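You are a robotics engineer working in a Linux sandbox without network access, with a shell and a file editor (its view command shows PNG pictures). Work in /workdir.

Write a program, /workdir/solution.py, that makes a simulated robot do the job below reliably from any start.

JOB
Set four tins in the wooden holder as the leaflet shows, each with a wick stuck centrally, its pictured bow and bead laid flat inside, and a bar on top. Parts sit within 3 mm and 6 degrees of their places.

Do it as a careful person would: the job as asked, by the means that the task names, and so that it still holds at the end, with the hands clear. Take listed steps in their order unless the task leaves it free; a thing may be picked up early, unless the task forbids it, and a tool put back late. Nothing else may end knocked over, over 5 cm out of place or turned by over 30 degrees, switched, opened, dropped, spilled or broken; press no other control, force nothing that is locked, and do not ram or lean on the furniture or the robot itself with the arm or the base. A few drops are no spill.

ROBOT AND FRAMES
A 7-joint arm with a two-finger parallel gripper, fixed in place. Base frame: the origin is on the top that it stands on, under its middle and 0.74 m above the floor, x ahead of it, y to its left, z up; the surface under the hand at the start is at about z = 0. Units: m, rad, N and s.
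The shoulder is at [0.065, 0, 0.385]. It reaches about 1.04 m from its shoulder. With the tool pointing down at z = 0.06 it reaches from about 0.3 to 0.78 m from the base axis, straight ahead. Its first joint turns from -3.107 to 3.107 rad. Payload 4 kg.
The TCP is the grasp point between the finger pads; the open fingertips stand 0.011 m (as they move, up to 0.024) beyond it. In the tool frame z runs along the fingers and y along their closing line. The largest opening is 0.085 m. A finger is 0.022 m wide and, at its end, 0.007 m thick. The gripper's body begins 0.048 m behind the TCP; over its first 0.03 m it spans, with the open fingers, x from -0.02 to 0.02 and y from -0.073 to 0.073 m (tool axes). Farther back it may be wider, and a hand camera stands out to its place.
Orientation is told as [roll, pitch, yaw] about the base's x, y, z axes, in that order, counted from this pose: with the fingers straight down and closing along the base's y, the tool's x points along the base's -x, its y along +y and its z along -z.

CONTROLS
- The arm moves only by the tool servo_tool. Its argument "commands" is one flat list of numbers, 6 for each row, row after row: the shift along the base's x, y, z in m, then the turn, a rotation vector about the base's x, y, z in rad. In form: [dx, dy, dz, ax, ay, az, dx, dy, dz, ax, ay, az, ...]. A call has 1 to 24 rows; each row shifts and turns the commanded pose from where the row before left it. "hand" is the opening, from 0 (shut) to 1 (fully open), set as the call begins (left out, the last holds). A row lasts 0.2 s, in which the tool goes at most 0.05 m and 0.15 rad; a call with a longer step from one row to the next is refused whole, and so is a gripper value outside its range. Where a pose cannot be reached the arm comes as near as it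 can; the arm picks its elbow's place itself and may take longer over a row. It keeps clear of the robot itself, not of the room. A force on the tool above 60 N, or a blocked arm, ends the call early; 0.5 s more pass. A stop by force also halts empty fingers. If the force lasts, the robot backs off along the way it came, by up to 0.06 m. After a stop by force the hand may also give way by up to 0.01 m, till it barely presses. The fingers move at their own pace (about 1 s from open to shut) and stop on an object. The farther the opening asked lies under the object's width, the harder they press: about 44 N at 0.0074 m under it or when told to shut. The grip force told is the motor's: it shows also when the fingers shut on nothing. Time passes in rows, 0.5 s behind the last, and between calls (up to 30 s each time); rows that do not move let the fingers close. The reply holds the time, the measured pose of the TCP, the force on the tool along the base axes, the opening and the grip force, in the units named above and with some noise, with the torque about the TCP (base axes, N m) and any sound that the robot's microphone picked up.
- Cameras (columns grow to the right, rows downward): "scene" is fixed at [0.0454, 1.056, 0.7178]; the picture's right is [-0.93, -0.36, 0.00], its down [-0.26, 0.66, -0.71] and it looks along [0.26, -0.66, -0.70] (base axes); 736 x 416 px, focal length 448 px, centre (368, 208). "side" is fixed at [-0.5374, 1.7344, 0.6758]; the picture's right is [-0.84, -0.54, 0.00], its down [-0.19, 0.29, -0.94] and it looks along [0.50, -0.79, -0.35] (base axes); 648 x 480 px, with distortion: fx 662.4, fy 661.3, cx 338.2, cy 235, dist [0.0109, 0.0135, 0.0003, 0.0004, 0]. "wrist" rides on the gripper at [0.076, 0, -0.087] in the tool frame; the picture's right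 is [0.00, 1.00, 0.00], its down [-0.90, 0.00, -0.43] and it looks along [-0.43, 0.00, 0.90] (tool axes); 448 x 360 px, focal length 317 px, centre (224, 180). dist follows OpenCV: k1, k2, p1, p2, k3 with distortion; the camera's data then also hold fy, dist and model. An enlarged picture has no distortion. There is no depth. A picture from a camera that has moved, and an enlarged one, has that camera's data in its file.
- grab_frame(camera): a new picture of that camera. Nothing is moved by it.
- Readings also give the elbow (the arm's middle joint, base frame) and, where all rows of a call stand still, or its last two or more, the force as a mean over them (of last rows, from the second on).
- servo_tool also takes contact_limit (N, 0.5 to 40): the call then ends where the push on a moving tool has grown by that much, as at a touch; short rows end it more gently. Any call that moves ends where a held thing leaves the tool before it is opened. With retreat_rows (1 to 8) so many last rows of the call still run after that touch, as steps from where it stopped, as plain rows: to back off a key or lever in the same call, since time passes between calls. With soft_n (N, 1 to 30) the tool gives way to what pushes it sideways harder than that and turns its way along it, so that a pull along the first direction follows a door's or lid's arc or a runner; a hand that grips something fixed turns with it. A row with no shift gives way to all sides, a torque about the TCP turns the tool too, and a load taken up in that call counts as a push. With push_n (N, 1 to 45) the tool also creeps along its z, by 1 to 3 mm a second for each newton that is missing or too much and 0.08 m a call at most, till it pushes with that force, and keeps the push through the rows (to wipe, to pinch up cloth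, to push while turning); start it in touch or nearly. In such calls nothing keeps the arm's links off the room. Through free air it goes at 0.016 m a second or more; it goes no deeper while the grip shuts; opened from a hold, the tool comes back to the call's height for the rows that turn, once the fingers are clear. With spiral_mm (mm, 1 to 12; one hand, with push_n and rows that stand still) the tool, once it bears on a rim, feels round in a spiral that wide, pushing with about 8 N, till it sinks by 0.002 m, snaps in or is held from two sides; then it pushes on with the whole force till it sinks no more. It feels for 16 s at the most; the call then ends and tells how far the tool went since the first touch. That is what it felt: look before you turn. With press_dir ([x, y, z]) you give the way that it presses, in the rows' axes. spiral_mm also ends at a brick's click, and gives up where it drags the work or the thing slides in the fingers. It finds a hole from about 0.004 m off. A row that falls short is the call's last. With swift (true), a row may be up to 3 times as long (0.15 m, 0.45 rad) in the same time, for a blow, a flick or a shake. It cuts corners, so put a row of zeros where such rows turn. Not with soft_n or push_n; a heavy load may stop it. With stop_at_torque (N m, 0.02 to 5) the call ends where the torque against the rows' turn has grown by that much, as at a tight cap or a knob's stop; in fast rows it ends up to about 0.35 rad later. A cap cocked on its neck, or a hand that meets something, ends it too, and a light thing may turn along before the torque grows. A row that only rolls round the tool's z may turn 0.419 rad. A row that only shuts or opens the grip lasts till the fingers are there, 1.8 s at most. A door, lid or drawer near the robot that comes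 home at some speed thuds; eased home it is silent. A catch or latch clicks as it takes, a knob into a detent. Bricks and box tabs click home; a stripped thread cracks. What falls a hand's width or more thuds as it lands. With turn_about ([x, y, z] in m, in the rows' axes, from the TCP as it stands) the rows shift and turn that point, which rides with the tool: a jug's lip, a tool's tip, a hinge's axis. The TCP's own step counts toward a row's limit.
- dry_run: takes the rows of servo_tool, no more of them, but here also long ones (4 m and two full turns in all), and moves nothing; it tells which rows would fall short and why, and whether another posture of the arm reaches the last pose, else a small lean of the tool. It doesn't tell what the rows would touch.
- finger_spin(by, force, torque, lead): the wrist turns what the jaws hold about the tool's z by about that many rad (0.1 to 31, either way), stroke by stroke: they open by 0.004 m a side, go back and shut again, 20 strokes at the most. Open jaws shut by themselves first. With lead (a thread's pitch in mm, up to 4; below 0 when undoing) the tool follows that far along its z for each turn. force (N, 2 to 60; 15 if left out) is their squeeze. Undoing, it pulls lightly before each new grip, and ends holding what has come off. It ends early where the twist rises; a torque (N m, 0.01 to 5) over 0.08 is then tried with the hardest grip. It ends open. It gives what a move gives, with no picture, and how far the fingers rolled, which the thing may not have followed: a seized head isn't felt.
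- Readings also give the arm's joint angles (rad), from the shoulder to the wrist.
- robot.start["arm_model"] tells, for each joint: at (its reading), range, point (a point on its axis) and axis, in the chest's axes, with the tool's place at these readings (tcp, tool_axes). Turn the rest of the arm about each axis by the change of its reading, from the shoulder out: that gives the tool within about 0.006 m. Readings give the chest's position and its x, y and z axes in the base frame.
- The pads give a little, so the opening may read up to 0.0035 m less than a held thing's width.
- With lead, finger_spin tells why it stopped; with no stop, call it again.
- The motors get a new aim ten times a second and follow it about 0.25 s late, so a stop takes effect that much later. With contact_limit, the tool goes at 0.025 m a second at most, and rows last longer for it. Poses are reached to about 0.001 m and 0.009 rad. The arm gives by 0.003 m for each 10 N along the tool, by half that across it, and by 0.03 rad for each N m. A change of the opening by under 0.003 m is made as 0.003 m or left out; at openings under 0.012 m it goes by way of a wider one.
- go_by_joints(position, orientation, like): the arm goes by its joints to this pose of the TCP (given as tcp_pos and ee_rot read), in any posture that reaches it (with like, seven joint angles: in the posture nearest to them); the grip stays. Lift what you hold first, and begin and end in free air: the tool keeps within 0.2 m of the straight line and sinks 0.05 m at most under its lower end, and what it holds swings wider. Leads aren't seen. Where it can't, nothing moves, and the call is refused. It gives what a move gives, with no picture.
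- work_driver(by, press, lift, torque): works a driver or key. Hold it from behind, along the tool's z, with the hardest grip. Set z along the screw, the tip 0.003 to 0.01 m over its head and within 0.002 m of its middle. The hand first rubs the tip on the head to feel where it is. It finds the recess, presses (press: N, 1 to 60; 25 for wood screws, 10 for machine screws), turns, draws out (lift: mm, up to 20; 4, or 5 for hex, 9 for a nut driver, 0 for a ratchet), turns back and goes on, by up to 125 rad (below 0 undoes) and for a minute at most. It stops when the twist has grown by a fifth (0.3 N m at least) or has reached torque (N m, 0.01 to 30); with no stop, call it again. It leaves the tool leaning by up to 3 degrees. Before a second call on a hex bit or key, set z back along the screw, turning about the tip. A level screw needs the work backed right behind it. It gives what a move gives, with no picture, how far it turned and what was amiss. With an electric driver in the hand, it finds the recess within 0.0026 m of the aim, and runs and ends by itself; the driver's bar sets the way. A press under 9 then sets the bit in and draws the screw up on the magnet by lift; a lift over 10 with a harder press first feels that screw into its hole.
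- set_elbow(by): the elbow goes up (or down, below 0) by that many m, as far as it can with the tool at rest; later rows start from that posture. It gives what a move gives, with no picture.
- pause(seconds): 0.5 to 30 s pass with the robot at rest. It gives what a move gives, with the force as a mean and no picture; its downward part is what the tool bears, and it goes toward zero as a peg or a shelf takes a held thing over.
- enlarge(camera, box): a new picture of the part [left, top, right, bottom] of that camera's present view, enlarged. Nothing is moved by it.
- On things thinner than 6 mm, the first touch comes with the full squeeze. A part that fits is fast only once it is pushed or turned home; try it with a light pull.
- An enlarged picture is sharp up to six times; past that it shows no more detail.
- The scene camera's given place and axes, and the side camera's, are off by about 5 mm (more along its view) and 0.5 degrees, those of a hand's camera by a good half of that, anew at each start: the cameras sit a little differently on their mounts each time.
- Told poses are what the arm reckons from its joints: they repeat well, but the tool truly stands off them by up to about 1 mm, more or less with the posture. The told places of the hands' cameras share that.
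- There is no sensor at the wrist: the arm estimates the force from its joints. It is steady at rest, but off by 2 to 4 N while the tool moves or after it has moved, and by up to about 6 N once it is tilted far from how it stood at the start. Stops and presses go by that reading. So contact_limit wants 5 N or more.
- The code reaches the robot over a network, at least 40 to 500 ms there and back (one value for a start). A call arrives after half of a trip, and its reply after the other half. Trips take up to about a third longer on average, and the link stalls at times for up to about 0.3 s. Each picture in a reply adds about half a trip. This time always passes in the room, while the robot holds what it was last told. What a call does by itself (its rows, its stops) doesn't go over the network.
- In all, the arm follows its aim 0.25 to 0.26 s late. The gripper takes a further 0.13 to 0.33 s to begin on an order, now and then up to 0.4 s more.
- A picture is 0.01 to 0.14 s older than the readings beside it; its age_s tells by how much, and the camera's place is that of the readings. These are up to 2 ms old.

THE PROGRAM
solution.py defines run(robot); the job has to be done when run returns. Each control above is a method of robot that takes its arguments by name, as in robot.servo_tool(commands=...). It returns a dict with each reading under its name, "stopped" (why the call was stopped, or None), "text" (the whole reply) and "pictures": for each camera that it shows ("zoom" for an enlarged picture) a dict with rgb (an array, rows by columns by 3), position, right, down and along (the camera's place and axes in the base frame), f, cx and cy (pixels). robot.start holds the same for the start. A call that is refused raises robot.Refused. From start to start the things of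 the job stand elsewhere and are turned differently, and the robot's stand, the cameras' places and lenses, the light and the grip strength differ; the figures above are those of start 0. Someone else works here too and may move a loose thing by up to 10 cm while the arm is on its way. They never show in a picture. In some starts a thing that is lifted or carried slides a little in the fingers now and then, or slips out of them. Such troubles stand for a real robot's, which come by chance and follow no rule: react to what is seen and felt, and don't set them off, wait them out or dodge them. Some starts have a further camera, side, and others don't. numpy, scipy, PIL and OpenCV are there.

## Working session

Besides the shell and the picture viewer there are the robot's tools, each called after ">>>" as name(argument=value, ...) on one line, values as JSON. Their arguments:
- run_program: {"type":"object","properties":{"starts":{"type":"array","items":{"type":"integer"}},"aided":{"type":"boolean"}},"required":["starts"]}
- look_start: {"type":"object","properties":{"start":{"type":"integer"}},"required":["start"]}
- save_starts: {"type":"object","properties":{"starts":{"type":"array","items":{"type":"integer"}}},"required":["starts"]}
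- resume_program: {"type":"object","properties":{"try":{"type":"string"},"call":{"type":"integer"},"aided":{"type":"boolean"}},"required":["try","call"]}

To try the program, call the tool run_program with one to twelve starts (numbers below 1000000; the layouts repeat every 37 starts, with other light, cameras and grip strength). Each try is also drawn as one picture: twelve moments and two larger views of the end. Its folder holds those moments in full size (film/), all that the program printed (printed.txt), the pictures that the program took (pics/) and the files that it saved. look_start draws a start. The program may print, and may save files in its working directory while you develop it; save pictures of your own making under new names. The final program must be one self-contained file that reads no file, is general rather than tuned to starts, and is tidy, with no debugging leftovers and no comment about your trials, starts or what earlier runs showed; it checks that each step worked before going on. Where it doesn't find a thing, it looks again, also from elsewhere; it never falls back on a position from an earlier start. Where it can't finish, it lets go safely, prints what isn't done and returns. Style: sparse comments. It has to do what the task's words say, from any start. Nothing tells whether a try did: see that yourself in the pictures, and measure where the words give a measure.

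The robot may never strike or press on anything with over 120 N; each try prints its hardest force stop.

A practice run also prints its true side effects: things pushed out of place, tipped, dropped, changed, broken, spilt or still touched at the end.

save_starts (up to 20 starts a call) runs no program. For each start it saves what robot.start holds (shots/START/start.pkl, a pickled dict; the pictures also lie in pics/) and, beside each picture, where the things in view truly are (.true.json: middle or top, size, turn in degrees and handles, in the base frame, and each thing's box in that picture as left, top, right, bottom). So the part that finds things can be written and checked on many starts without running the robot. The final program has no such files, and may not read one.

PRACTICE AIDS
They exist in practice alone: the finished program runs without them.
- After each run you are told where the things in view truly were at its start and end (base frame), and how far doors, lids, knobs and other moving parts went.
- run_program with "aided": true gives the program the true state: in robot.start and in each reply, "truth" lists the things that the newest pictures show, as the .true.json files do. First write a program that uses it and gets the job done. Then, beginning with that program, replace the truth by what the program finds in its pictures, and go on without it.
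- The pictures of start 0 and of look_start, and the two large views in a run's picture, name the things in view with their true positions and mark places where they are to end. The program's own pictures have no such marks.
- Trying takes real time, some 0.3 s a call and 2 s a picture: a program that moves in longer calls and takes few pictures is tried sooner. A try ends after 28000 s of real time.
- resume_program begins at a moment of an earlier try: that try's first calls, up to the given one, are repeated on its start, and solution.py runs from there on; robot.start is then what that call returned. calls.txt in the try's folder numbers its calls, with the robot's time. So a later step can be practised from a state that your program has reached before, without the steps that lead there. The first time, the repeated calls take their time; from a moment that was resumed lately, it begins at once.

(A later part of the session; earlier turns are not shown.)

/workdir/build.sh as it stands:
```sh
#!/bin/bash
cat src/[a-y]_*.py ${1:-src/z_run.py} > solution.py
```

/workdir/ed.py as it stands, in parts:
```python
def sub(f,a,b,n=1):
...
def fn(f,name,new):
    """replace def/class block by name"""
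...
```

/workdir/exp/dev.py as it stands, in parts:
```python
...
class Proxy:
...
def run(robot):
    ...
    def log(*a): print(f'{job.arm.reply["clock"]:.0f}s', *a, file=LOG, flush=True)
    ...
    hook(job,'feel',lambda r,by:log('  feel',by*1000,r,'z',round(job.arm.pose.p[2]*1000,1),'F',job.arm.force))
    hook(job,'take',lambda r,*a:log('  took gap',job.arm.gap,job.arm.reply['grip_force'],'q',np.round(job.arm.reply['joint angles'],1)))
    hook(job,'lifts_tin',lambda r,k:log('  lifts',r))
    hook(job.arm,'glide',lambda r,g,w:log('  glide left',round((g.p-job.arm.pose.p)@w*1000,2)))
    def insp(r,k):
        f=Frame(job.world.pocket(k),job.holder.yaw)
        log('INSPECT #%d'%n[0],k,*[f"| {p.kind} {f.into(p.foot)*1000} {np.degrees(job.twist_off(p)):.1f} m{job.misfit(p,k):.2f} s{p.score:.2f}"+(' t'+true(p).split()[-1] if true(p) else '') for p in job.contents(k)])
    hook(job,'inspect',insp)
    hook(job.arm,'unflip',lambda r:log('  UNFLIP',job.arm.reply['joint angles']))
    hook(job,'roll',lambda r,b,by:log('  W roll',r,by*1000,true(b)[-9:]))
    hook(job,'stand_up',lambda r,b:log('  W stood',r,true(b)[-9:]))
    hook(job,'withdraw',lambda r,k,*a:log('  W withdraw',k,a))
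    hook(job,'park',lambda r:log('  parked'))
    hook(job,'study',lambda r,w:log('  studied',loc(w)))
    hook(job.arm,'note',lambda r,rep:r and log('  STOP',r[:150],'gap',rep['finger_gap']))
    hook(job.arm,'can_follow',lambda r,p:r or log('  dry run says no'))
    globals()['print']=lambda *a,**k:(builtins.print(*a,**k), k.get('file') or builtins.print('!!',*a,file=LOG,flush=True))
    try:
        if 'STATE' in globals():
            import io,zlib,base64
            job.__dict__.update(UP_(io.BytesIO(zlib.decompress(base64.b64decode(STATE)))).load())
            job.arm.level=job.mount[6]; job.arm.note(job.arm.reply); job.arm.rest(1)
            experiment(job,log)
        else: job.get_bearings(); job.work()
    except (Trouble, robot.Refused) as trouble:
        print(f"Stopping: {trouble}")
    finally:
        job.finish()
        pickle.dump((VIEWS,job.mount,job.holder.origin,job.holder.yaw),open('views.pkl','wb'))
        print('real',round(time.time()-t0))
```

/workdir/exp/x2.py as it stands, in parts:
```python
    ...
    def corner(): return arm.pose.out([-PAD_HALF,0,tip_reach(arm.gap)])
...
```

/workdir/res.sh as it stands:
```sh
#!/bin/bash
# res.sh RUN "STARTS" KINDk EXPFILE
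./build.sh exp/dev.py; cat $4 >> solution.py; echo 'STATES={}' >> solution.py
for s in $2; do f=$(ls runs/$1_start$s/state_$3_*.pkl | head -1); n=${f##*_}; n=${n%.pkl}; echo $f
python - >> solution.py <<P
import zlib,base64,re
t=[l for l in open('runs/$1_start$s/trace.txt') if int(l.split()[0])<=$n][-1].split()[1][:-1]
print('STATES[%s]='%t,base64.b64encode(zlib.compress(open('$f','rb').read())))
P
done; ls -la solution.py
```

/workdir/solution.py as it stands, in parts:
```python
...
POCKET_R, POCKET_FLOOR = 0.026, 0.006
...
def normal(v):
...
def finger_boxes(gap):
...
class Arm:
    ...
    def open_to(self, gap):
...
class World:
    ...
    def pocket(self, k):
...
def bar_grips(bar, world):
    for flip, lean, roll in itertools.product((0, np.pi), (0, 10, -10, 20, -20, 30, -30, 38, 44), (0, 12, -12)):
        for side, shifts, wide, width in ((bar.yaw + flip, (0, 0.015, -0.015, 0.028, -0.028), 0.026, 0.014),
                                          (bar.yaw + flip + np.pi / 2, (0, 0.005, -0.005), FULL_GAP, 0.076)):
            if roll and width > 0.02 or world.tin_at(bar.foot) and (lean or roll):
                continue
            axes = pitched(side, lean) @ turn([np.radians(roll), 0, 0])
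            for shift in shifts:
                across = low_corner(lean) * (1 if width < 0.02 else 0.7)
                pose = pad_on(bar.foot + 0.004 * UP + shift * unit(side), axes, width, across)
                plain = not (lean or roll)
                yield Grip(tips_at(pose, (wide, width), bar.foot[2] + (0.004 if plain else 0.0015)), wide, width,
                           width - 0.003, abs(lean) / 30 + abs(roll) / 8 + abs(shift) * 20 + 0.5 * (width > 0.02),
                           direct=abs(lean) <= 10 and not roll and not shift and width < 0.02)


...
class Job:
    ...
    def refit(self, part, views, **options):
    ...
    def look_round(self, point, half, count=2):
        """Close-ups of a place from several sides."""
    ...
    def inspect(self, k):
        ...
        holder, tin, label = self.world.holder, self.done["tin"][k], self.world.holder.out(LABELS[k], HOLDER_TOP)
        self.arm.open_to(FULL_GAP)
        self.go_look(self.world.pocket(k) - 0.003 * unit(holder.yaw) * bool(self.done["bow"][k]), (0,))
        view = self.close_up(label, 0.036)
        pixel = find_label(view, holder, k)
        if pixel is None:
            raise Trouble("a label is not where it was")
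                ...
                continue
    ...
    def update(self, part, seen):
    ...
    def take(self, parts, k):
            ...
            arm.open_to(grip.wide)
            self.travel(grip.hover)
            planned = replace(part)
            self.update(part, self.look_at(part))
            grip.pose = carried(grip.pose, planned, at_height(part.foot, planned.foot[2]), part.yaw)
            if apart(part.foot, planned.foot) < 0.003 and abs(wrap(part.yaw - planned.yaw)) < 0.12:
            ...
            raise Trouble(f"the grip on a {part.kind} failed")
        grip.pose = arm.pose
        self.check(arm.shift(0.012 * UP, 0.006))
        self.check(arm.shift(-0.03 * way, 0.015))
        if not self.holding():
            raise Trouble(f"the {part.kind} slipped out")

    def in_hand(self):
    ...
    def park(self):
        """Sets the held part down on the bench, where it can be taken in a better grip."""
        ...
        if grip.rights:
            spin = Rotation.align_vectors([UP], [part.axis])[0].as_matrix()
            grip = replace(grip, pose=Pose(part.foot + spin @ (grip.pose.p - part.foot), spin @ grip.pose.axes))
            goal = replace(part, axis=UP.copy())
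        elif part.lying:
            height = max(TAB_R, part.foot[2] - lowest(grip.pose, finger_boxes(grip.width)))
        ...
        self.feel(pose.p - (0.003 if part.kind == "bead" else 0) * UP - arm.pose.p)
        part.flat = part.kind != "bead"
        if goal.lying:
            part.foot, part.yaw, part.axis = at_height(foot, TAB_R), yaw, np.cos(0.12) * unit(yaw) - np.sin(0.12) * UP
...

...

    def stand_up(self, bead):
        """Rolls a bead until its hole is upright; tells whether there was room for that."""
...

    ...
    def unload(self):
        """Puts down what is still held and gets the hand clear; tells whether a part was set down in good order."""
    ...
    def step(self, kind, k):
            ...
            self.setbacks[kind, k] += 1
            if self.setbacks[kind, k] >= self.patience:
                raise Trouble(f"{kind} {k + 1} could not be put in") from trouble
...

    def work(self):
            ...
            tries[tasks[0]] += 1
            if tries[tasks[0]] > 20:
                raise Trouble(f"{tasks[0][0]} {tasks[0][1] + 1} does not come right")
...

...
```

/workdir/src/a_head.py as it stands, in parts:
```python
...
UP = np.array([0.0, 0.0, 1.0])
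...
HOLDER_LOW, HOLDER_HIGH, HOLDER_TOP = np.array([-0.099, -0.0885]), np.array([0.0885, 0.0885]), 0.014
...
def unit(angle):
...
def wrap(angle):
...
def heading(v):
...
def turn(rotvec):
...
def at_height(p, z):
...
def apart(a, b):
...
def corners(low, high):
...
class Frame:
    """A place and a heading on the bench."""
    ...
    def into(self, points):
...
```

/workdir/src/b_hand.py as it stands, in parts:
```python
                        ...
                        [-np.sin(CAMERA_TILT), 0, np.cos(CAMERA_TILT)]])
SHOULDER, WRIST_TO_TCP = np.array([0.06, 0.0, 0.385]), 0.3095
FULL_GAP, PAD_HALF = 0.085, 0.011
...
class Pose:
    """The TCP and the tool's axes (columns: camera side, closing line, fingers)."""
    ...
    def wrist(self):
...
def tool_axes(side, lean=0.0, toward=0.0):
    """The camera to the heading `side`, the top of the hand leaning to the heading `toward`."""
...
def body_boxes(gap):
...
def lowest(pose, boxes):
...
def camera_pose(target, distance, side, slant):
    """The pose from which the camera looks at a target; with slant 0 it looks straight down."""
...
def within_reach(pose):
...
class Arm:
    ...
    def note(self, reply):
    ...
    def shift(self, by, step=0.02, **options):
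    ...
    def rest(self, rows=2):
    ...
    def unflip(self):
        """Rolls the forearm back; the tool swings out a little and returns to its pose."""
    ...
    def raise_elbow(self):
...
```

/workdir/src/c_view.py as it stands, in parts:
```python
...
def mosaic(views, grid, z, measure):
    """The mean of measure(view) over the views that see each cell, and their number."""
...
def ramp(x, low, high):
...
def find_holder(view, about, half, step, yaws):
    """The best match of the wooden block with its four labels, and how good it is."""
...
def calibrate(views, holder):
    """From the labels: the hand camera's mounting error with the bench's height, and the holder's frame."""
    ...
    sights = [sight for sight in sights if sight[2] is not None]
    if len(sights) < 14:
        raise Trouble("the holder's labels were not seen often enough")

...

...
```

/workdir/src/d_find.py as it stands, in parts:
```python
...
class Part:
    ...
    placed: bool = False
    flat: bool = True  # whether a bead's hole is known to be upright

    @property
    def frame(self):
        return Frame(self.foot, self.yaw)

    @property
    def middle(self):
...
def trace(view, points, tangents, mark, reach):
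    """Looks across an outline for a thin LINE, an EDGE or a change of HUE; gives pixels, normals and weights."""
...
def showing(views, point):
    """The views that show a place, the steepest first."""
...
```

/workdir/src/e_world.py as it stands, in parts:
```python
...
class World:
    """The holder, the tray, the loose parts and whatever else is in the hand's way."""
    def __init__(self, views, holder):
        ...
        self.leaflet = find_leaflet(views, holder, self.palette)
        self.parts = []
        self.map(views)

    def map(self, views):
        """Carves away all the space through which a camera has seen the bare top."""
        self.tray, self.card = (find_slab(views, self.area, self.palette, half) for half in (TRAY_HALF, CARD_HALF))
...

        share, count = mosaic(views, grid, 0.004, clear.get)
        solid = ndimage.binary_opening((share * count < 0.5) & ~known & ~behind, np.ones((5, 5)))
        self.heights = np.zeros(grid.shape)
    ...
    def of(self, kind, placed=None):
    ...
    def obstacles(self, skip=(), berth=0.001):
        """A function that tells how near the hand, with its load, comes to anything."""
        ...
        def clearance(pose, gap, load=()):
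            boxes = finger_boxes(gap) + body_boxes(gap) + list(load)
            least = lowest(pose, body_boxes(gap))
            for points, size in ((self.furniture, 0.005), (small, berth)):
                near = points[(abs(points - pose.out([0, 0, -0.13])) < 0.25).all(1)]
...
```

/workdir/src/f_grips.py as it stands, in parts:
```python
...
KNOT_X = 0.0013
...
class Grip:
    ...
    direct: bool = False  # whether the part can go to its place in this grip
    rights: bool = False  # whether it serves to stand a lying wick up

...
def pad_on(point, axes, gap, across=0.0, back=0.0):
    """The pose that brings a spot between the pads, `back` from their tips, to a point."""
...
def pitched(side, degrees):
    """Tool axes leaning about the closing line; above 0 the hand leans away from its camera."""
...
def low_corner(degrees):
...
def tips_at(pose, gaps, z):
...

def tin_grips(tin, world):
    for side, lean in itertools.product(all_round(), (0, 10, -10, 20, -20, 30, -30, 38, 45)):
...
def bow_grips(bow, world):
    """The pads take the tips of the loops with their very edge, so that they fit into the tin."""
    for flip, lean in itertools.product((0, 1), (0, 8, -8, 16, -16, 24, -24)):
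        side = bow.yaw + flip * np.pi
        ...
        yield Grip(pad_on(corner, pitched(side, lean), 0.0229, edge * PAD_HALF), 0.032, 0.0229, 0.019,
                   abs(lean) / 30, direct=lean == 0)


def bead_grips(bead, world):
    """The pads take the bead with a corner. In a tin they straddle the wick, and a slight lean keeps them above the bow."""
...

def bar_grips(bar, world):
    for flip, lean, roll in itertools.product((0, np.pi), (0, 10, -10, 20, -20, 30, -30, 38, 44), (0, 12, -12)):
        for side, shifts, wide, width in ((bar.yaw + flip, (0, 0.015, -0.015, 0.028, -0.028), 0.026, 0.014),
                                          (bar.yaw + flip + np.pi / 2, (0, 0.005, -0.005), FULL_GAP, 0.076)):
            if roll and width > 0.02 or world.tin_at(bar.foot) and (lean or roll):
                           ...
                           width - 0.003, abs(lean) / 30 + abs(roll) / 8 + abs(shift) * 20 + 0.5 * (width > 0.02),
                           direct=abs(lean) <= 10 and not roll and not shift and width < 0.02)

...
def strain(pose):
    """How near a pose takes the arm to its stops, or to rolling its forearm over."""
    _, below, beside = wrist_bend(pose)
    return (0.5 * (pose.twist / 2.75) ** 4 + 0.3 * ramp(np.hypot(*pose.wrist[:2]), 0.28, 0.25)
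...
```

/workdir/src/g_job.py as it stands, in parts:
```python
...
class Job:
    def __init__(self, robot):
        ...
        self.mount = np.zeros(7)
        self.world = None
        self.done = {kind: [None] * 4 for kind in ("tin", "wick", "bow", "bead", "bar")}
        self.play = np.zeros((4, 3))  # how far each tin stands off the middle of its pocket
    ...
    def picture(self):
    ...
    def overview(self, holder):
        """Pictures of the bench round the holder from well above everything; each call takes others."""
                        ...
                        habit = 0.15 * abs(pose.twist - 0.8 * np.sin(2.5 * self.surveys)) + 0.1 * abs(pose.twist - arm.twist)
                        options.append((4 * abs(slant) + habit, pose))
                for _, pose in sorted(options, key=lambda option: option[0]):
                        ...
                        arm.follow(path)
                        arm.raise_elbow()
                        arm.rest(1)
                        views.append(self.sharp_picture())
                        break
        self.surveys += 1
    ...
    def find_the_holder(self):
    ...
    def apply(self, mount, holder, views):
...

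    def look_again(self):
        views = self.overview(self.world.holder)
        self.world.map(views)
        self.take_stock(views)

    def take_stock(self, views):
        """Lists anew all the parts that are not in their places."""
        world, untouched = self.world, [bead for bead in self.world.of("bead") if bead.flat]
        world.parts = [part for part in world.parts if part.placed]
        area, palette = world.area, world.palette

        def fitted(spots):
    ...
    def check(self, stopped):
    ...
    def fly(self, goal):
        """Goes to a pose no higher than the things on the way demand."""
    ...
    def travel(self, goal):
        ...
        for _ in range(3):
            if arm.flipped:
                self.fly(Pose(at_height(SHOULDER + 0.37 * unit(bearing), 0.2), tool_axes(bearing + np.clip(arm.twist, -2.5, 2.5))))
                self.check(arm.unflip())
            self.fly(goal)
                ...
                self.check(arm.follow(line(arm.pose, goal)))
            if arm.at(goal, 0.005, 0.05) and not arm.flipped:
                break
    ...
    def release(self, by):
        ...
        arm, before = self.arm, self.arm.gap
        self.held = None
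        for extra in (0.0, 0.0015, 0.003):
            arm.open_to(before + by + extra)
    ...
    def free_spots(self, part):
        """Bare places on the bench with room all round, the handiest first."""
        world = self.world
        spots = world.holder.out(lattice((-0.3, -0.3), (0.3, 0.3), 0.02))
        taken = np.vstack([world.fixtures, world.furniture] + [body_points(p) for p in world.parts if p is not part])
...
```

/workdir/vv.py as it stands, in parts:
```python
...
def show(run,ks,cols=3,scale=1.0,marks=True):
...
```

```bash
cd /workdir && for r in runs/06[0-9]_* runs/07*; do echo "== $r: $(grep -v '^real' $r/printed.txt | cut -c1-70 | uniq -c | awk '{$1=$1};1' | tr '\n' ';' | cut -c1-520)"; done
```

```text
== runs/060_start3: 1 Not done: bow 1, bow 2, bead 1, bead 2, bead 4, bar 1, bar 2, bar 3, b;
== runs/061_start3: 1 Not done: bow 2, bow 3, bow 4, bead 4;
== runs/062_start3: 1 Not done: bow 2, bow 3, bow 4, bead 4;
== runs/063_start3: 1 bead 1: the bow is not in its place;1 bar 1: the bead is not in its place;1 Not done: wick 4, bow 1, bead 1;
== runs/064_start3: 1 Not done: wick 1, bead 1, bead 2, bead 3, bead 4, bar 1, bar 2, bar 3,;
== runs/065_start3: 1 Stopping: a bead is not where it was;1 Not done: bead 1, bead 2, bead 3, bead 4, bar 1, bar 2, bar 3, bar 4;
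== runs/066_start8: 1 bead 2: a bead is not where it was;1 bead 3: a bead is not where it was;1 bar 1: the arm was stopped: stopped in row 7: the held thing left the;1 bar 2: the bead is not in its place;2 bead 2: no bead was found;1 Stopping: bead 2 could not be put in;1 Not done: wick 1, bead 2, bar 2, bar 3, bar 4;
== runs/068_start8: 1 Not done: bead 1, bead 2, bead 3, bead 4, bar 1, bar 2, bar 3, bar 4;
== runs/069_start8: 1 Not done: bead 1, bead 2, bead 3, bead 4, bar 1, bar 2, bar 3, bar 4;
== runs/070_start10: 1 wick 3: the wick has slid in the fingers;1 wick 4: the arm was stopped: stopped in row 12: the held thing left th;1 bar 2: the arm was stopped: stopped in row 3: the held thing left the;1 bar 2: the arm was stopped: stopped in row 2: the held thing left the;1 bar 4: the arm was stopped: stopped in row 3: the held thing left the;1 All four tins are ready.;
== runs/070_start2: 1 bead 2: something is in the way of a bead;1 Stopping: bead 4 does not come right;1 Not done: bead 4, bar 4;
== runs/070_start3: 1 All four tins are ready.;
== runs/070_start5: 1 tin 4: the arm was stopped: stopped in row 6: the held thing left the;1 All four tins are ready.;
== runs/070_start6: 1 tin 2: the grip on a tin failed;1 All four tins are ready.;
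== runs/070_start8: 1 bar 3: the arm was stopped: stopped in row 3: the held thing left the;1 All four tins are ready.;
== runs/071_start0: 1 All four tins are ready.;
== runs/071_start1: 1 bow 3: the arm was stopped: stopped in row 3: the held thing left the;1 bead 2: the arm was stopped: stopped in row 7: the held thing left the;1 bar 2: the grip on a bar failed;1 bar 2: the arm was stopped: stopped in row 2: the held thing left the;5 bead 2: the arm did not reach its pose;1 Stopping: bead 2 could not be put in;1 Not done: bar 2, bar 3, bar 4;
== runs/071_start11: 1 wick 4: the arm was stopped: stopped in row 24: the arm was blocked (f;1 All four tins are ready.;
== runs/071_start4: 1 bead 4: the bead slipped out;1 bead 4: a bead is not where it was;1 bead 4: the grip on a bead failed;1 bar 4: the arm was stopped: stopped in row 5: the held thing left the;1 bar 4: a bar is not where it was;1 bar 4: the grip on a bar failed;1 bar 4: a bar is not where it was;1 Stopping: bead 4 does not come right;1 Not done: wick 4, bar 4;
== runs/071_start9: 5 tin 4: the arm was stopped: stopped in row 3: the held thing left the;1 tin 4: the arm was stopped: stopped in row 10: the held thing left the;1 Stopping: tin 4 could not be put in;1 Not done: tin 4, wick 1, wick 2, wick 3, wick 4, bow 1, bow 2, bow 3,;
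```

```bash
cd /workdir && for r in runs/0[3-7]*; do [ -f $r/trace.txt ] && grep -q "held thing left" $r/trace.txt && { echo "== $r"; grep -B2 "held thing left" $r/trace.txt | grep -v '^--' | sed -E 's/\] \[[^]]*\] q \[[^]]*\] F \[[^]]*\]/]/; s/ +/ /g; s/the held thing.*/LEFT/; s/ 0\. 0\. 0\. ?\]/]/' | awk '/LEFT/{print prev; print} {prev=$0}' | cut -c1-150 | head -6; }; done 2>/dev/null | head -70
```

```text
== runs/038_start1
698 1087s servo 3 [11.8 -3.1 27.4] -> [183.2 242.5 72.3] 0.0228 
699 1092s servo 22 [-108.5 141.5 -17.8 -154.6 -121.8 1819.9] -> [128.1 367.8 78.7] 0.0191 stopped in row 16: LEFT
805 1234s servo 2 [ 0. 0. 30.] -> [ 86.8 375.8 68.7] 0.0228 
806 1238s servo 15 [ 196.6 -19.6 29.7 -0.2 0.1 1101.1] -> [283.1 356.1 98.5] 0.0156 stopped in row 13: LEFT
== runs/066_start8
1260 2970s servo 3 [ 0. 0. 30.] -> [107.2 488.7 71.3] 0.014 
1261 2973s servo 10 [130.5 3.2 30.2 -1. 0. -5.1] -> [205.7 493.5 106.7] 0.0104 stopped in row 7: LEFT
== runs/070_start10
459 640s servo 3 [ 0.3 19.3 23.] -> [ 34.8 410.2 62.5] 0.0023 
460 644s servo 24 [ -20.3 33.3 12. 355.9 1132.5 721.6] -> [ 24.4 425.8 73.9] 0.0 stopped in row 12: LEFT
1295 1880s servo 3 [ 0. 0. 12.] -> [ 54.9 470. 41.6] 0.014 
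1296 1882s servo 3 [ 0. 0. 30.] -> [ 54.8 470.4 72. ] 0.0108 stopped in row 3: LEFT
1433 2047s servo 14 [-224.5 -24.4 -46.5 2. -6. -8.5] -> [ 55.5 469.6 55.2] 0.014 
1434 2049s servo 2 [ 0.2 0.7 -14.2 -2. -2. -0.5] -> [ 55.5 470.5 41. ] 0.0108 stopped in row 2: LEFT
== runs/070_start5
209 288s servo 3 [-0. -5.2 29.5] -> [138.1 766.2 75.7] 0.058 
210 290s servo 17 [ 52.3 -359.8 -15.4 -0.3 -2.2 -260.2] -> [168.4 656.3 96.1] 0.0543 stopped in row 6: LEFT
== runs/070_start8
803 1158s servo 2 [0. 0. 0.] -> [348.5 696.6 29. ] 0.014 
804 1160s servo 3 [ 0. 0. 12.] -> [348.9 696.2 40.9] 0.0108 stopped in row 3: LEFT
== runs/071_start1
697 1146s servo 3 [ 0. 0. 12.] -> [ 75.1 370.1 38.8] 0.0228 
698 1148s servo 3 [ 0. 0. 30.] -> [ 74.9 370.6 68.6] 0.0196 stopped in row 3: LEFT
1181 1946s servo 3 [ 0. 0. 30.] -> [175.9 568.6 73.4] 0.0131 
1182 1948s servo 18 [ 99.7 -126.1 29.4 0.5 -1.3 -1355. ] -> [206.5 538.7 108.6] 0.0113 stopped in row 7: LEFT
1543 2482s servo 3 [ 0. 0. 12.] -> [173.7 547.4 41.6] 0.014 
1544 2484s servo 2 [ 0. 0. 30.] -> [173.8 547.8 70.8] 0.0113 stopped in row 2: LEFT
== runs/071_start4
1937 2541s servo 2 [ 0. 0. 30.] -> [104.3 549.7 71.7] 0.0141 
1938 2542s servo 12 [ 132.5 -142.8 30.3 -0. 0. -14.4] -> [147. 515.7 108. ] 0.011 stopped in row 5: LEFT
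== runs/071_start9
198 247s servo 3 [ 0. 0. 12.] -> [225.6 470.2 63.3] 0.0024 
199 248s servo 3 [ 0. 0. 30.] -> [224.9 471.9 105.5] 0.0 stopped in row 3: LEFT
302 354s servo 3 [ 0. 0. 12.] -> [222.5 469.2 62.3] 0.0024 
303 356s servo 3 [ 0. 0. 30.] -> [223.6 472.2 104.9] 0.0 stopped in row 3: LEFT
407 467s servo 3 [ 0. 0. 12.] -> [220.5 468.7 61.9] 0.0024 
408 469s servo 3 [ 0. 0. 30.] -> [221.7 471.6 104.2] 0.0 stopped in row 3: LEFT
```

```bash
cd /workdir && cat lib.py tools.py | head -40; python - <<'P'
from vv import *
show('runs/071_start4',[256,260,264,270,293,297],3,marks=False,scale=0.9)
P
```

```text
import glob
exec(compile(''.join(open(f).read() for f in sorted(glob.glob('/workdir/src/[a-y]_*.py'))),'solution','exec'))
import pickle
def load(s,run='*'):
    f=sorted(glob.glob(f'/workdir/runs/{run}_start{s}/data.pkl'))[-1]
    D,o,yaw=pickle.load(open(f,'rb'))
    D=[(t,stitch([[dict(p,rgb=p['rgb'][y:y+360,x:x+448]) for x in (0,448)] for y in (0,360)]) if p['rgb'].shape[0]>360 else p,P,A,g) for t,p,P,A,g in D]
    V=[(tag,View(p,g).mounted(np.zeros(7))) for tag,p,P,A,g in D]
    S=[v for t,v in V if t=='survey']; C=[v for t,v in V if t=='cal']
    h,sc=find_holder(C[0],o,0.03,0.001,yaw+np.radians(np.arange(-5,5.1,1)))
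    return S,C,h
def loadcal(s,run='*'):
    S,C,h=load(s,run); e,h=calibrate(S+C,h)
    for v in S+C: v.mounted(e)
    return S,C,h
import json,pickle,glob,numpy as np,cv2
def truth(s):
    T={}
    for f in glob.glob(f'shots/{s}/pics/*.true.json'):
        for t in json.load(open(f))['things']:
            T[(t['name'],tuple(t['centre']))]=t
    return list(T.values())
def start(s): return pickle.load(open(f'shots/{s}/start.pkl','rb'))
def montage(fs,cols=3,out='/workdir/pics/m.png',scale=1.0,label=True):
    ims=[]
    for f in fs:
        im=cv2.imread(f) if isinstance(f,str) else f
        im=im.copy()
        if scale!=1: im=cv2.resize(im,None,fx=scale,fy=scale,interpolation=cv2.INTER_AREA if scale<1 else cv2.INTER_CUBIC)
        if label and isinstance(f,str): cv2.putText(im,f.split('/')[-1][:-4],(3,12),0,0.4,(0,255,255),1)
        ims.append(im)
    h=max(i.shape[0] for i in ims); w=max(i.shape[1] for i in ims)
    rows=(len(ims)+cols-1)//cols
    M=np.zeros((rows*h,cols*w,3),np.uint8)
    for k,i in enumerate(ims): M[k//cols*h:k//cols*h+i.shape[0],k%cols*w:k%cols*w+i.shape[1]]=i
    cv2.imwrite(out,M)
def pic(f):
    d=json.load(open(f[:-4]+'.json'))
    for k in ('position','right','down','along'): d[k]=np.array(d[k])
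    d['rgb']=cv2.imread(f)[:,:,::-1].copy()
```

View /workdir/pics/m.png

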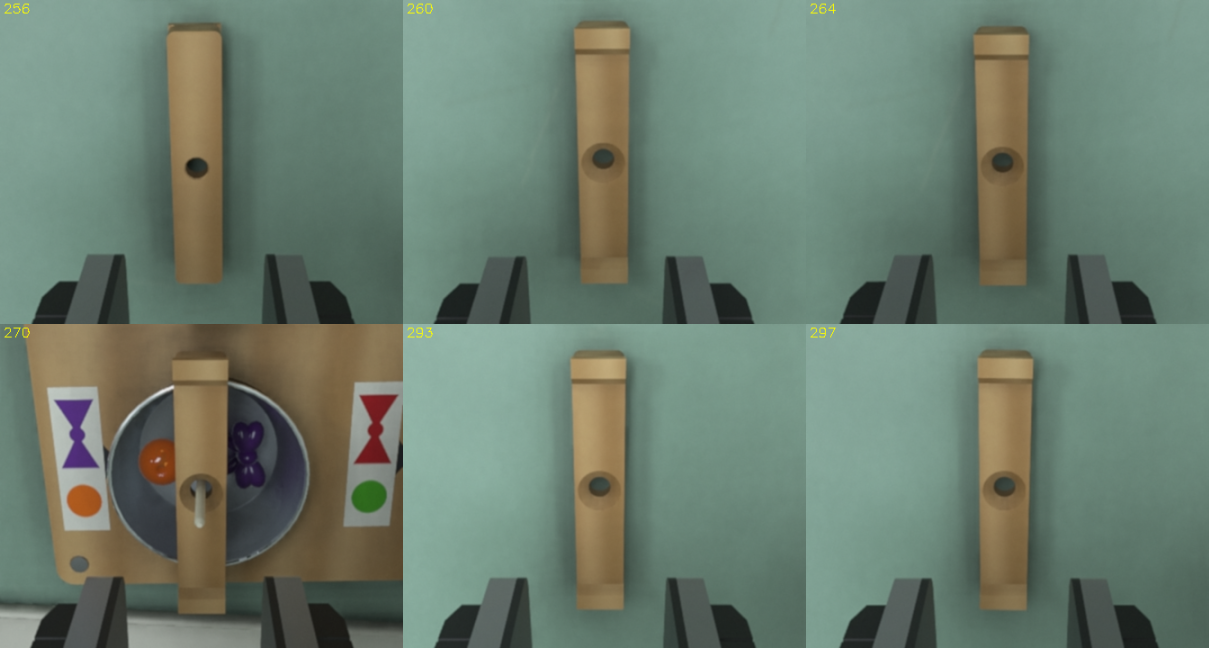

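```bash
cd /workdir && cp -r src src_bak_071 && python - <<'P'
import re,glob,numpy as np
np.set_printoptions(suppress=True,precision=2,linewidth=200)
for r in sorted(glob.glob('runs/07*')):
    Q=[]
    for l in open(r+'/trace.txt'):
        m=re.search(r'-> \[(.*?)\].* q \[(.*?)\]',l)
        if m: Q.append(np.r_[np.array(m[2].split(),float),np.array(m[1].split(),float)])
    Q=np.array(Q)
    print(r,len(Q),'q0',Q[:,0].min(),Q[:,0].max(),'q1min',Q[:,1].min(),'|q2| pct',np.percentile(abs(Q[:,2]),[50,90,99,100]),'n>.6',(abs(Q[:,2])>.6).sum(),'low',((abs(Q[:,2])>.6)&(Q[:,9]<250)).sum(),'|q4|',np.percentile(abs(Q[:,4]),[90,100]))
P
```

```text
runs/070_start10 1428 q0 -0.54 2.1 q1min 0.03 |q2| pct [0.18 0.43 0.78 1.08] n>.6 46 low 14 |q4| [0.55 1.08]
runs/070_start2 1913 q0 -1.48 1.46 q1min 0.1 |q2| pct [0.16 0.38 0.72 1.18] n>.6 33 low 25 |q4| [0.66 2.62]
runs/070_start3 853 q0 0.27 1.94 q1min 0.1 |q2| pct [0.15 0.4  0.72 0.8 ] n>.6 12 low 12 |q4| [0.6 0.9]
runs/070_start5 830 q0 -0.55 1.94 q1min 0.08 |q2| pct [0.13 0.39 0.86 1.05] n>.6 14 low 11 |q4| [0.43 0.88]
runs/070_start6 1019 q0 -0.93 1.97 q1min 0.11 |q2| pct [0.19 0.34 0.75 1.15] n>.6 19 low 14 |q4| [0.58 1.19]
runs/070_start8 705 q0 -0.77 1.92 q1min 0.08 |q2| pct [0.24 0.43 0.76 1.03] n>.6 16 low 4 |q4| [0.58 1.07]
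runs/071_start0 949 q0 0.14 1.99 q1min 0.09 |q2| pct [0.14 0.38 0.81 1.22] n>.6 25 low 23 |q4| [0.71 1.76]
runs/071_start1 1353 q0 -0.31 3.07 q1min -1.39 |q2| pct [0.27 1.65 2.19 2.34] n>.6 293 low 14 |q4| [0.89 2.84]
runs/071_start11 920 q0 -0.65 1.21 q1min 0.08 |q2| pct [0.21 0.44 0.8  0.87] n>.6 37 low 34 |q4| [0.62 0.86]
runs/071_start4 1691 q0 -1.16 2.26 q1min 0.04 |q2| pct [0.25 0.48 0.87 1.4 ] n>.6 90 low 29 |q4| [0.69 1.29]
runs/071_start7 34 q0 -0.6 1.43 q1min 0.06 |q2| pct [0.42 0.96 1.2  1.2 ] n>.6 10 low 0 |q4| [0.38 0.58]
runs/071_start9 354 q0 -0.89 2.27 q1min 0.03 |q2| pct [0.31 0.6  1.01 1.25] n>.6 36 low 2 |q4| [0.61 0.93]
```

```bash
cd /workdir && awk '$1>=1180 && $1<=1330' runs/071_start1/trace.txt | sed -E 's/^([0-9]+) ([0-9]+s) (\w+) ([0-9]+) \[[^]]*\] -> (\[[^]]*\]) \[[^]]*\] q (\[[^]]*\]).*/\1 \3 \4 \5 \6/; s/ +/ /g' | grep -v "servo 1 " | head -40;  awk '$1>=1545 && $1<=1680' runs/071_start1/trace.txt | sed -E 's/^([0-9]+) ([0-9]+s) (\w+) ([0-9]+) \[[^]]*\] -> (\[[^]]*\]) \[[^]]*\] q (\[[^]]*\]).*/\1 \3 \4 \5 \6/; s/ +/ /g' | grep -v "servo 1 " | head -0; grep -n "q \[ *2\.[5-9]\|q \[ *3\." runs/071_start1/trace.txt | head -2 | cut -c1-60
```

```text
1180 servo 3 [176.2 569. 43.3] [ 1.36 1.07 -0.01 1.34 0. 0.73 -0.06]
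1181 servo 3 [175.9 568.6 73.4] [ 1.36 1.02 -0.01 1.34 0. 0.78 -0.06]
1182 servo 18 [206.5 538.7 108.6] [ 1.33 0.92 0.06 1.44 -0.08 0.78 -0.27]
1183 servo 3 [206.6 538.8 148.3] [ 1.33 0.85 0.06 1.42 -0.07 0.87 -0.28]
1185 servo 5 [206.6 538.6 310.4] [ 1.33 0.66 0.06 1.23 -0.04 1.25 -0.3 ]
1186 servo 19 [332.9 72.1 299.2] [ 1.37 0.15 0.73 2.24 0.44 0.9 -1.99]
1192 servo 7 [154. 118.2 301.1] [ 1.74 0.08 0.44 2.29 0.21 1.18 -2.72]
1198 servo 19 [ 87.6 239.7 331.4] [ 1.68 -0.02 0.28 2.15 -0.04 1.08 -0.59]
1204 servo 24 [ 41.5 301.3 305.2] [ 1.31 0.35 -0.12 1.87 -0.2 1.26 2.25]
1205 servo 4 [ 36.3 309.5 301.6] [ 1.27 0.4 -0.17 1.83 -0.2 1.28 2.58]
1211 servo 16 [221.3 220.8 300.6] [ 0.7 0.14 0.28 2.22 -0.54 1.02 2.27]
1217 servo 22 [352.3 201.5 299.7] [ 1.33 0.08 0.46 2.3 0.6 0.56 -1.36]
1223 servo 6 [389.8 348.7 300.6] [ 1.22 0.33 0.29 1.96 0.37 0.56 -0.98]
1229 servo 7 [212.2 376.9 300.1] [ 1.46 0.15 0.11 2.2 0.5 0.46 -0.98]
1235 servo 7 [ 26.9 419.9 300.3] [ 1.41 0.35 -0.67 2.01 0.87 0.9 -1.83]
1241 servo 6 [ 64.2 576.1 299.8] [ 1.39 0.64 -0.6 1.55 0.9 1.01 -1.56]
1247 servo 7 [243.6 539.5 300.8] [ 1.09 0.6 -0.54 1.58 0.85 0.95 -1.48]
1253 servo 7 [425.4 504.8 300.1] [ 0.84 0.68 -0.46 1.41 0.8 0.96 -1.34]
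1259 servo 6 [459.4 650.6 300.4] [ 1.04 1.06 -0.45 0.61 0.78 1.3 -1.1 ]
1265 servo 7 [276.8 685.7 300.3] [ 1.22 0.92 -0.5 0.93 0.82 1.18 -1.21]
1271 servo 7 [104. 717.3 301. ] [ 1.34 0.89 -0.63 1.05 0.87 1.06 -0.98]
1278 servo 17 [261.5 415.1 101. ] [ 0.76 0.85 -0.54 2.25 2.28 0.53 -2.25]
1279 set_e 1 [261.4 415.1 101. ] [ 1.08 0.76 -0.09 2.26 2.84 0.34 -2.92]
1280 servo 9 [209. 338.6 200.8] [ 1.53 0.48 0.5 2.07 2.78 -0.67 -2.87]
1281 go_by 1 [209.1 338.4 201. ] [ 1.14 0.45 -0.02 2.06 0.02 0.63 -0.13]
1282 servo 9 [262.2 414.9 101.2] [ 1.19 0.75 0.08 2.26 0.05 -0.3 -0.15]
1286 servo 12 [192.3 558.1 106.9] [ 1.31 0.95 -0.05 1.38 0.06 0.81 -0.07]
1288 servo 19 [178.9 549.8 106.9] [ 1.11 0.99 -0.45 1.4 0.49 0.86 1.17]
1290 servo 24 [195.2 545.2 107.2] [ 1.44 0.93 0.2 1.43 -0.22 0.8 -0.85]
1291 servo 8 [199.8 544.1 107. ] [ 1.51 0.94 0.34 1.43 -0.37 0.83 -1.31]
1294 servo 9 [187.8 546.6 58.5] [ 1.46 1.02 0.22 1.43 -0.28 0.72 -1. ]
1295 servo 3 [187.5 546.2 42.1] [ 1.45 1.05 0.21 1.43 -0.29 0.7 -0.99]
1298 servo 3 [187.3 547.6 38.1] [ 1.45 1.06 0.21 1.42 -0.29 0.69 -1. ]
1299 servo 2 [187.5 547.4 38.1] [ 1.45 1.06 0.21 1.43 -0.29 0.69 -0.99]
1301 servo 5 [196.9 547.6 38.2] [ 1.44 1.06 0.2 1.42 -0.28 0.69 -0.98]
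1302 servo 4 [197.1 547.6 40.8] [ 1.44 1.05 0.21 1.42 -0.28 0.7 -0.98]
1303 servo 2 [196.6 547.6 70.7] [ 1.44 1. 0.22 1.42 -0.27 0.74 -0.99]
1305 servo 7 [206.2 550.5 106.8] [ 1.42 0.95 0.2 1.38 -0.21 0.83 -0.89]
1307 servo 19 [190.1 558. 107.1] [ 1.23 0.96 -0.21 1.37 0.23 0.83 0.32]
1309 servo 19 [184. 544.3 106.9] [ 1.03 1.02 -0.6 1.41 0.64 0.91 1.61]
1091:1567 2520s servo 24 [-124.4  162.5  -25.4  620.1  268.7
1092:1568 2522s servo 6 [-38.8  30.3  -5.3 232.   62.3 538.1
```

```bash
cd /workdir && python - <<'P'
from ed import *
fn('b_hand','wrist_bend','''
def arm_slopes(pose):
    """How far the upper arm and the forearm lean from upright, with the elbow up."""
    upper, fore, span = 0.4207, 0.3144, np.linalg.norm(pose.wrist)
    at_shoulder, at_wrist = (np.arccos(np.clip((a ** 2 + span ** 2 - b ** 2) / (2 * a * span), -1, 1))
                             for a, b in ((upper, fore), (fore, upper)))
    return np.arccos(pose.wrist[2] / span) + np.array([-at_shoulder, at_wrist])


def wrist_bend(pose):
    """The fingers' direction along the forearm, below it and beside it."""
    slope, out = arm_slopes(pose)[1], unit(heading(pose.wrist))
    forearm, beside = np.sin(slope) * out + np.cos(slope) * UP, np.cross(UP, out)
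    return np.array([forearm, np.cross(beside, forearm), beside]) @ pose.axes[:, 2]
''')
sub('b_hand','''    @property
    def flipped(self):
        """Whether the forearm has rolled over, so that the wrist's joints are near their stops."""
        return abs(self.reply["joint angles"][4]) > 1.9
''','''    def wound(self, roll=1.3):
        """Whether the upper arm or the forearm has rolled over, so that joints come near their stops."""
        q = self.reply["joint angles"]
        return q[1] < 0 or abs(q[2]) > roll or abs(q[4]) > 1.9
''')
fn('b_hand','unflip','''
    def unwind(self):
        """Rolls the arm back into its plain posture; the tool swings out a little and returns to its pose."""
        (upper, fore), (along, below, _) = arm_slopes(self.pose), wrist_bend(self.pose)
        like = [heading(self.pose.wrist), upper, 0.0, fore - upper, 0.0, np.arctan2(below, along), wrap(self.twist)]
        try:
            return self.note(self.robot.go_by_joints(position=list(self.reply["tcp_pos"]), orientation=list(self.reply["ee_rot"]),
                                                     like=[float(x) for x in like]))
        except self.robot.Refused:
            return None
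''')
sub('g_job','''            if arm.flipped:
                self.fly(Pose(at_height(SHOULDER + 0.37 * unit(bearing), 0.2), tool_axes(bearing + np.clip(arm.twist, -2.5, 2.5))))
                self.check(arm.unflip())''','''            if arm.wound():
                self.fly(Pose(at_height(SHOULDER + 0.37 * unit(bearing), 0.2), tool_axes(bearing + np.clip(arm.twist, -2.5, 2.5))))
                self.check(arm.unwind())''')
sub('g_job','and not arm.flipped:','and not arm.wound():')
sub('g_job','''options.append((4 * abs(slant) + habit, pose))''','''options.append((4 * abs(slant) + habit + ramp(arm_slopes(pose)[0], 0.22, 0.08), pose))''')
sub('g_job','''                        arm.raise_elbow()
                        arm.rest(1)''','''                        arm.raise_elbow()
                        if arm.wound(0.9):
                            arm.unwind()
                        arm.rest(1)''')
# A
sub('c_view','if len(sights) < 14:','if len(sights) < 8:')
fn('g_job','get_bearings','''
    def first_look(self):
        """Finds the holder and calibrates the hand's camera on its labels; gives the pictures of the bench."""
        holder = self.find_the_holder()
        for retries in (2, 1, 0):
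            views = self.overview(holder)
            matches = [find_holder(view, holder.origin, 0.04, 0.0015, holder.yaw + np.radians(quarter + np.arange(-6, 6.1, 1.5)))
                       for view in showing(views, holder.origin)[:3] for quarter in (0, 90, 180, 270)]
            holder = max([(holder, 0.0)] + matches, key=lambda match: match[1])[0]
            try:
                self.apply(*calibrate(views, holder), views)
                return views
            except Trouble:
                if not retries:
                    raise

    def get_bearings(self):
        """Maps the bench, with the calibration refined from near the holder."""
        views = self.first_look()
        self.world = World(views, self.holder)
        near, clearance = [], self.world.obstacles()
        for twist, slant, distance, aside in ((0, 0, 0.27, 0), (1.3, -0.35, 0.3, 0.03), (2.4, -0.05, 0.25, 0),
                                              (1.2, 0.1, 0.36, -0.09), (0, -0.45, 0.3, 0), (-1.2, 0.1, 0.33, 0.09),
                                              (-2.4, -0.27, 0.28, 0), (-1.4, 0, 0.24, 0)):
            side = heading(self.holder.origin - SHOULDER) + twist
            pose = camera_pose(Frame(self.holder.origin, side).out([-0.02, aside], HOLDER_TOP), distance, side, slant)
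            if within_reach(pose) and clearance(pose, FULL_GAP) > 0.02:
                self.travel(pose)
                near.append(self.picture())
        self.apply(*calibrate(views + near, self.holder), views)
        self.world.holder = self.holder
        self.world.map(views)
        self.take_stock(views)
''')
sub('g_job','''        self.world = None
''','''        self.holder = self.world = None
''')
P
sed -i "s/hook(job.arm,'unflip'/hook(job.arm,'unwind'/; s/pickle.dump((VIEWS,job.mount,job.holder.origin,job.holder.yaw),open('views.pkl','wb'))/job.holder and pickle.dump((VIEWS,job.mount,job.holder.origin,job.holder.yaw),open('views.pkl','wb'))/" exp/dev.py; cat t_wall.py; grep -n "surveys" src/*.py
```

```text
from vv import *
ims=[]
for run in ['071_start0','071_start4','071_start9','071_start11','070_start2','070_start3','070_start5','070_start6','070_start8','070_start10']:
    V,h=survey('runs/'+run,1)
    pal=Palette(V,h); lf=find_leaflet(V,h,pal)
    g=Grid(h,0.55,0.003)
    im,c=mosaic(V,g,0.0,lambda v:v.rgb)
    bare,_=mosaic(V,g,0.0,pal.bare)
    b=ndimage.binary_opening(bare*c>0.9,np.ones((4,4)))
    loc=g.local[b]; 
    print(run,'leaflet',h.into(lf.origin)*1000,round(np.degrees(wrap(lf.yaw-h.yaw)),1),'bare xmax',np.percentile(loc[:,0],[99,99.9,100])*1000, 'robot',h.into(SHOULDER)*1000, np.degrees(h.yaw).round(1))
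    im=im.clip(0,255).astype(np.uint8)[::-1,:,::-1].copy(); ims.append(im)
montage(ims,5)
src/g_job.py:31:        self.ghosts, self.surveys, self.patience = [], 0, 6
src/g_job.py:146:        frame = Frame(holder.origin, holder.yaw + 0.3 * np.sin(2.0 * self.surveys))
src/g_job.py:155:                        habit = 0.15 * abs(pose.twist - 0.8 * np.sin(2.5 * self.surveys)) + 0.1 * abs(pose.twist - arm.twist)
src/g_job.py:167:        self.surveys += 1
src/g_job.py:256:        for bead in world.of("bead", placed=False) if self.surveys > 1 else ():
```

```bash
cd /workdir && python - <<'P'
from ed import *
# D: wall
sub('e_world','''        self.parts = []
        self.map(views)''','''        self.parts, self.wall = [], 0.0
        self.map(views)''')
sub('e_world','''        share, count = mosaic(views, grid, 0.004, clear.get)
        solid =''','''        bare, count = mosaic(views, grid, 0.0, self.palette.bare)
        self.wall = grid.local[ndimage.binary_opening(bare * count > 0.9, np.ones((3, 3)))][:, 0].max(initial=self.wall)
        share, count = mosaic(views, grid, 0.004, clear.get)
        solid =''')
sub('e_world','''"""Carves away all the space through which a camera has seen the bare top."""''','''"""Carves away all the space through which a camera has seen the bare top. Behind the holder that ends at a wall."""''')
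sub('e_world','''            least = lowest(pose, body_boxes(gap))
''','''            body = pose.out(np.vstack([corners(*box) for box in body_boxes(gap)]))
            rear = max(self.holder.into(body)[:, 0].max(), self.holder.into(SHOULDER + pose.wrist)[0] + WRIST_R)
            least = min(body[:, 2].min(), self.wall - 0.005 - rear)
''')
sub('b_hand','SHOULDER, WRIST_TO_TCP = np.array([0.06, 0.0, 0.385]), 0.3095','SHOULDER, WRIST_TO_TCP, WRIST_R = np.array([0.06, 0.0, 0.385]), 0.3095, 0.065')
# flat for all
sub('d_find','''flat: bool = True  # whether a bead's hole is known to be upright''','''flat: bool = True  # whether a bow, a bead or a bar is known to be right side up''')
sub('g_job','''        world, untouched = self.world, [bead for bead in self.world.of("bead") if bead.flat]
        world.parts =''','''        world = self.world
        world.parts =''')
sub('g_job','''        for bead in world.of("bead", placed=False) if self.surveys > 1 else ():
            bead.flat = any(apart(bead.foot, other.foot) < 0.002 for other in untouched)
''','')
fn('g_job','look_again','''
    def look_again(self):
        """Maps the bench anew. What is not where it was may have fallen there, any side up."""
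        world, views = self.world, self.overview(self.holder)
        upright = [part for part in world.parts if part.flat]
        world.map(views)
        self.take_stock(views)
        for part in world.parts:
            if part.kind in ("bow", "bead", "bar") and not part.placed:
                part.flat = any(other.kind == part.kind and apart(other.foot, part.foot) < 0.002 for other in upright)
''')
sub('g_job','''        self.held = None
        arm.shift(0.04 * UP)''','''        if self.held:
            self.held.flat, self.held = False, None
        arm.shift(0.04 * UP)''')
# turning grips
sub('f_grips','''    rights: bool = False  # whether it serves to stand a lying wick up''','''    rights: bool = False  # whether it serves to stand a wick up, or to roll a bow or a bar over''')
sub('f_grips','''def tin_grips(tin, world):''','''def rolling_way(part):
    """Where the top of a bow or a bar goes when that is rolled about its length."""
    return part.yaw + np.pi / 2 * (part.kind == "bar")


def righting(part):
    """The turn that stands a wick up, or that rolls a bow or a bar on to its next side."""
    if part.kind == "wick":
        return Rotation.align_vectors([UP], [part.axis])[0].as_matrix()
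    return turn(np.radians(100 if part.kind == "bow" else 82) * np.cross(UP, unit(rolling_way(part))))


def rolling_grips(part, point, wide, width, reach):
    """Grips by the two ends; `reach` is the share of the way from the middle of the fingertips to their low corner."""
    for flip, lean in ((0, 46), (0, 43), (1, -38), (1, -35)):
        pose = pad_on(point, pitched(rolling_way(part) + flip * np.pi, lean), width, reach * low_corner(lean))
        yield Grip(tips_at(pose, (wide, width), part.foot[2] + 0.0007), wide, width, width - 0.004, -1 - abs(lean) / 100, rights=True)


def tin_grips(tin, world):''')
sub('f_grips','''    for flip, lean in itertools.product((0, 1), (0, 8, -8, 16, -16, 24, -24)):''','''    if not bow.flat:
        yield from rolling_grips(bow, bow.frame.out([KNOT_X, 0]), 0.032, 0.0229, 1.0)
    for flip, lean in itertools.product((0, 1), (0, 8, -8, 16, -16, 24, -24)):''')
sub('f_grips','''abs(lean) / 30, direct=lean == 0)


def bead''','''abs(lean) / 30, direct=bow.flat and lean == 0)


def bead''')
sub('f_grips','''def bar_grips(bar, world):
''','''def bar_grips(bar, world):
    if not bar.flat:
        yield from rolling_grips(bar, bar.foot, FULL_GAP, 0.076, 0.25)
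''')
sub('f_grips','direct=abs(lean) <= 10 and not roll','direct=bar.flat and abs(lean) <= 10 and not roll')
P
grep -n "def park" -A32 src/g_job.py | head -5
```

```text
495:    def park(self):
496-        """Sets the held part down on the bench, where it can be taken in a better grip."""
497-        arm, part, grip = self.arm, self.held, self.grip
498-        goal, height = part, 0.0
499-        if grip.rights:
```

```bash
cd /workdir && python - <<'P'
from ed import *
sub('f_grips','''    for flip, lean, roll in itertools.product((0, np.pi), (0, 10, -10, 20, -20, 30, -30, 38, 44), (0, 12, -12)):
        for side, shifts, wide, width in ((bar.yaw + flip, (0, 0.015, -0.015, 0.028, -0.028), 0.026, 0.014),''','''    thick = 0.014 if bar.flat else 0.0125
    for flip, lean, roll in itertools.product((0, np.pi), (0, 10, -10, 20, -20, 30, -30, 38, 44), (0, 12, -12)):
        for side, shifts, wide, width in ((bar.yaw + flip, (0, 0.015, -0.015, 0.028, -0.028), 0.026, thick),''')
sub('g_job','''            spin = Rotation.align_vectors([UP], [part.axis])[0].as_matrix()
            grip = replace(grip, pose=Pose(part.foot + spin @ (grip.pose.p - part.foot), spin @ grip.pose.axes))
            goal = replace(part, axis=UP.copy())
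''','''            spin, pivot = righting(part), part.foot if part.lying else part.middle
            grip = replace(grip, pose=Pose(pivot + spin @ (grip.pose.p - pivot), spin @ grip.pose.axes))
            goal = replace(part, axis=UP.copy())
            if not part.lying:
                under = min(lowest(grip.pose, finger_boxes(grip.width)), lowest(grip.pose, body_boxes(grip.wide)) - 0.004)
                height = max(0.002, part.foot[2] - under)
''')
sub('g_job','''        part.flat = part.kind != "bead"
        if goal.lying:''','''        part.flat = part.flat and part.kind != "bead"
        if goal.lying:''')
sub('g_job','''            self.travel(grip.hover)
            planned = replace(part)''','''            self.travel(grip.hover)
            if grip.rights and not part.lying:
                break
            planned = replace(part)''')
sub('g_job','''        grip.pose = arm.pose
        self.check(arm.shift(0.012 * UP, 0.006))''','''        grip.pose = arm.pose
        if part.kind == "wick" and not part.lying and part.foot[2] == POCKET_FLOOR:
            # Near the pocket's wall the tab would catch under it.
            inward = min((self.world.pocket(k) - part.foot for k in range(4)), key=np.linalg.norm)
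            self.check(arm.shift(normal(inward) * max(0.0, np.linalg.norm(inward) - 0.012), 0.003))
        self.check(arm.shift(0.012 * UP, 0.006))''')
sub('g_job','''    def stand_up(self, bead):''','''    def examine(self, part):
        """Measures a bow, a bead or a bar from three sides; gives the pictures."""
        self.arm.open_to(FULL_GAP)
        views = self.look_round(part.middle, {"bow": 0.028, "bead": 0.02, "bar": 0.05}[part.kind], 3)
        self.update(part, self.refit(part, views))
        return views

    def stand_up(self, bead):''')
sub('g_job','''            self.arm.open_to(FULL_GAP)
            views = self.look_round(bead.middle, 0.02, 3)
            self.update(bead, self.refit(bead, views))
''','''            views = self.examine(bead)
''')
sub('g_job','self.ghosts, self.surveys, self.patience = [], 0, 6','self.ghosts, self.surveys = [], 0')
sub('g_job','self.setbacks[kind, k] >= self.patience','self.setbacks[kind, k] >= 9')
sub('g_job','tries[tasks[0]] > 20','tries[tasks[0]] > 30')
P
cat > exp/turn.py <<'P'
def experiment(job, log):
    robot=job.robot; W=job.world; DATA=[]
    def truth(p):
        T=robot.truth; T=T.get('things',[]) if isinstance(T,dict) else T or []
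        T=[t for t in T if p.kind==t['name'].split()[-1]]
        t=min(T,key=lambda t:apart(t['centre'],p.middle)) if T else None
        return t if t and apart(t['centre'],p.middle)<0.04 else None
    def keep(views): return [(r.rgb.astype(np.uint8),r.told,r.f,r.centre,r.gap) for r in views]
    def look(p,tag):
        job.arm.open_to(FULL_GAP)
        views=job.look_round(p.middle,{"bow":0.028,"bead":0.02,"bar":0.05}[p.kind],3); t=truth(p)
        log('W',tag,p.kind,t and (np.round((np.array(t['centre'])-p.middle)@np.column_stack([unit(p.yaw),unit(p.yaw+np.pi/2),UP])*1000,1),t['tilt'],t['yaw'],round(np.degrees(p.yaw))))
        DATA.append((tag,p.kind,p.foot.copy(),p.yaw,p.tone,t,keep(views)))
        if t: p.foot=at_height(t['centre'],p.foot[2])
        if p.kind=='bow':
            s=job.refit(p,views); p.yaw=s.yaw
        return t
    def over(p):
        for _ in range(3):
            p.flat=False
            job.take([p],None); r=job.grip.rights; job.park()
            if r: return
    try:
        bars=sorted(W.of('bar'),key=lambda p:abs(apart(p.foot,SHOULDER)-0.5))
        for n,p in zip((3,2,1),bars):
            try:
                look(p,'0')
                for i in range(n): over(p); look(p,str(i+1))
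            except Trouble as e: print(e); job.unload()
        for n,p in zip((2,1,1),W.of('bow')):
            try:
                look(p,'0')
                for i in range(n): over(p); look(p,str(i+1))
            except Trouble as e: print(e); job.unload()
        job.look_again()
    finally:
        pickle.dump((DATA,job.mount,job.holder.origin,job.holder.yaw),open('turn.pkl','wb'))
P
ls runs/071_start4/state_tin0* runs/070_start8/state_tin0*; sed -i 's/job.arm.level=job.mount\[6\];/job.world.wall=getattr(job.world,"wall",0.408); job.arm.level=job.mount[6];/' exp/dev.py; ./res.sh 071 4 tin0 exp/turn.py; python -m pyflakes solution.py 2>/dev/null | head
```

```text
runs/070_start8/state_tin0_112.pkl
runs/071_start4/state_tin0_115.pkl
runs/071_start4/state_tin0_115.pkl
-rw-r--r-- 1 agent agent 619658 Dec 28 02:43 solution.py
```

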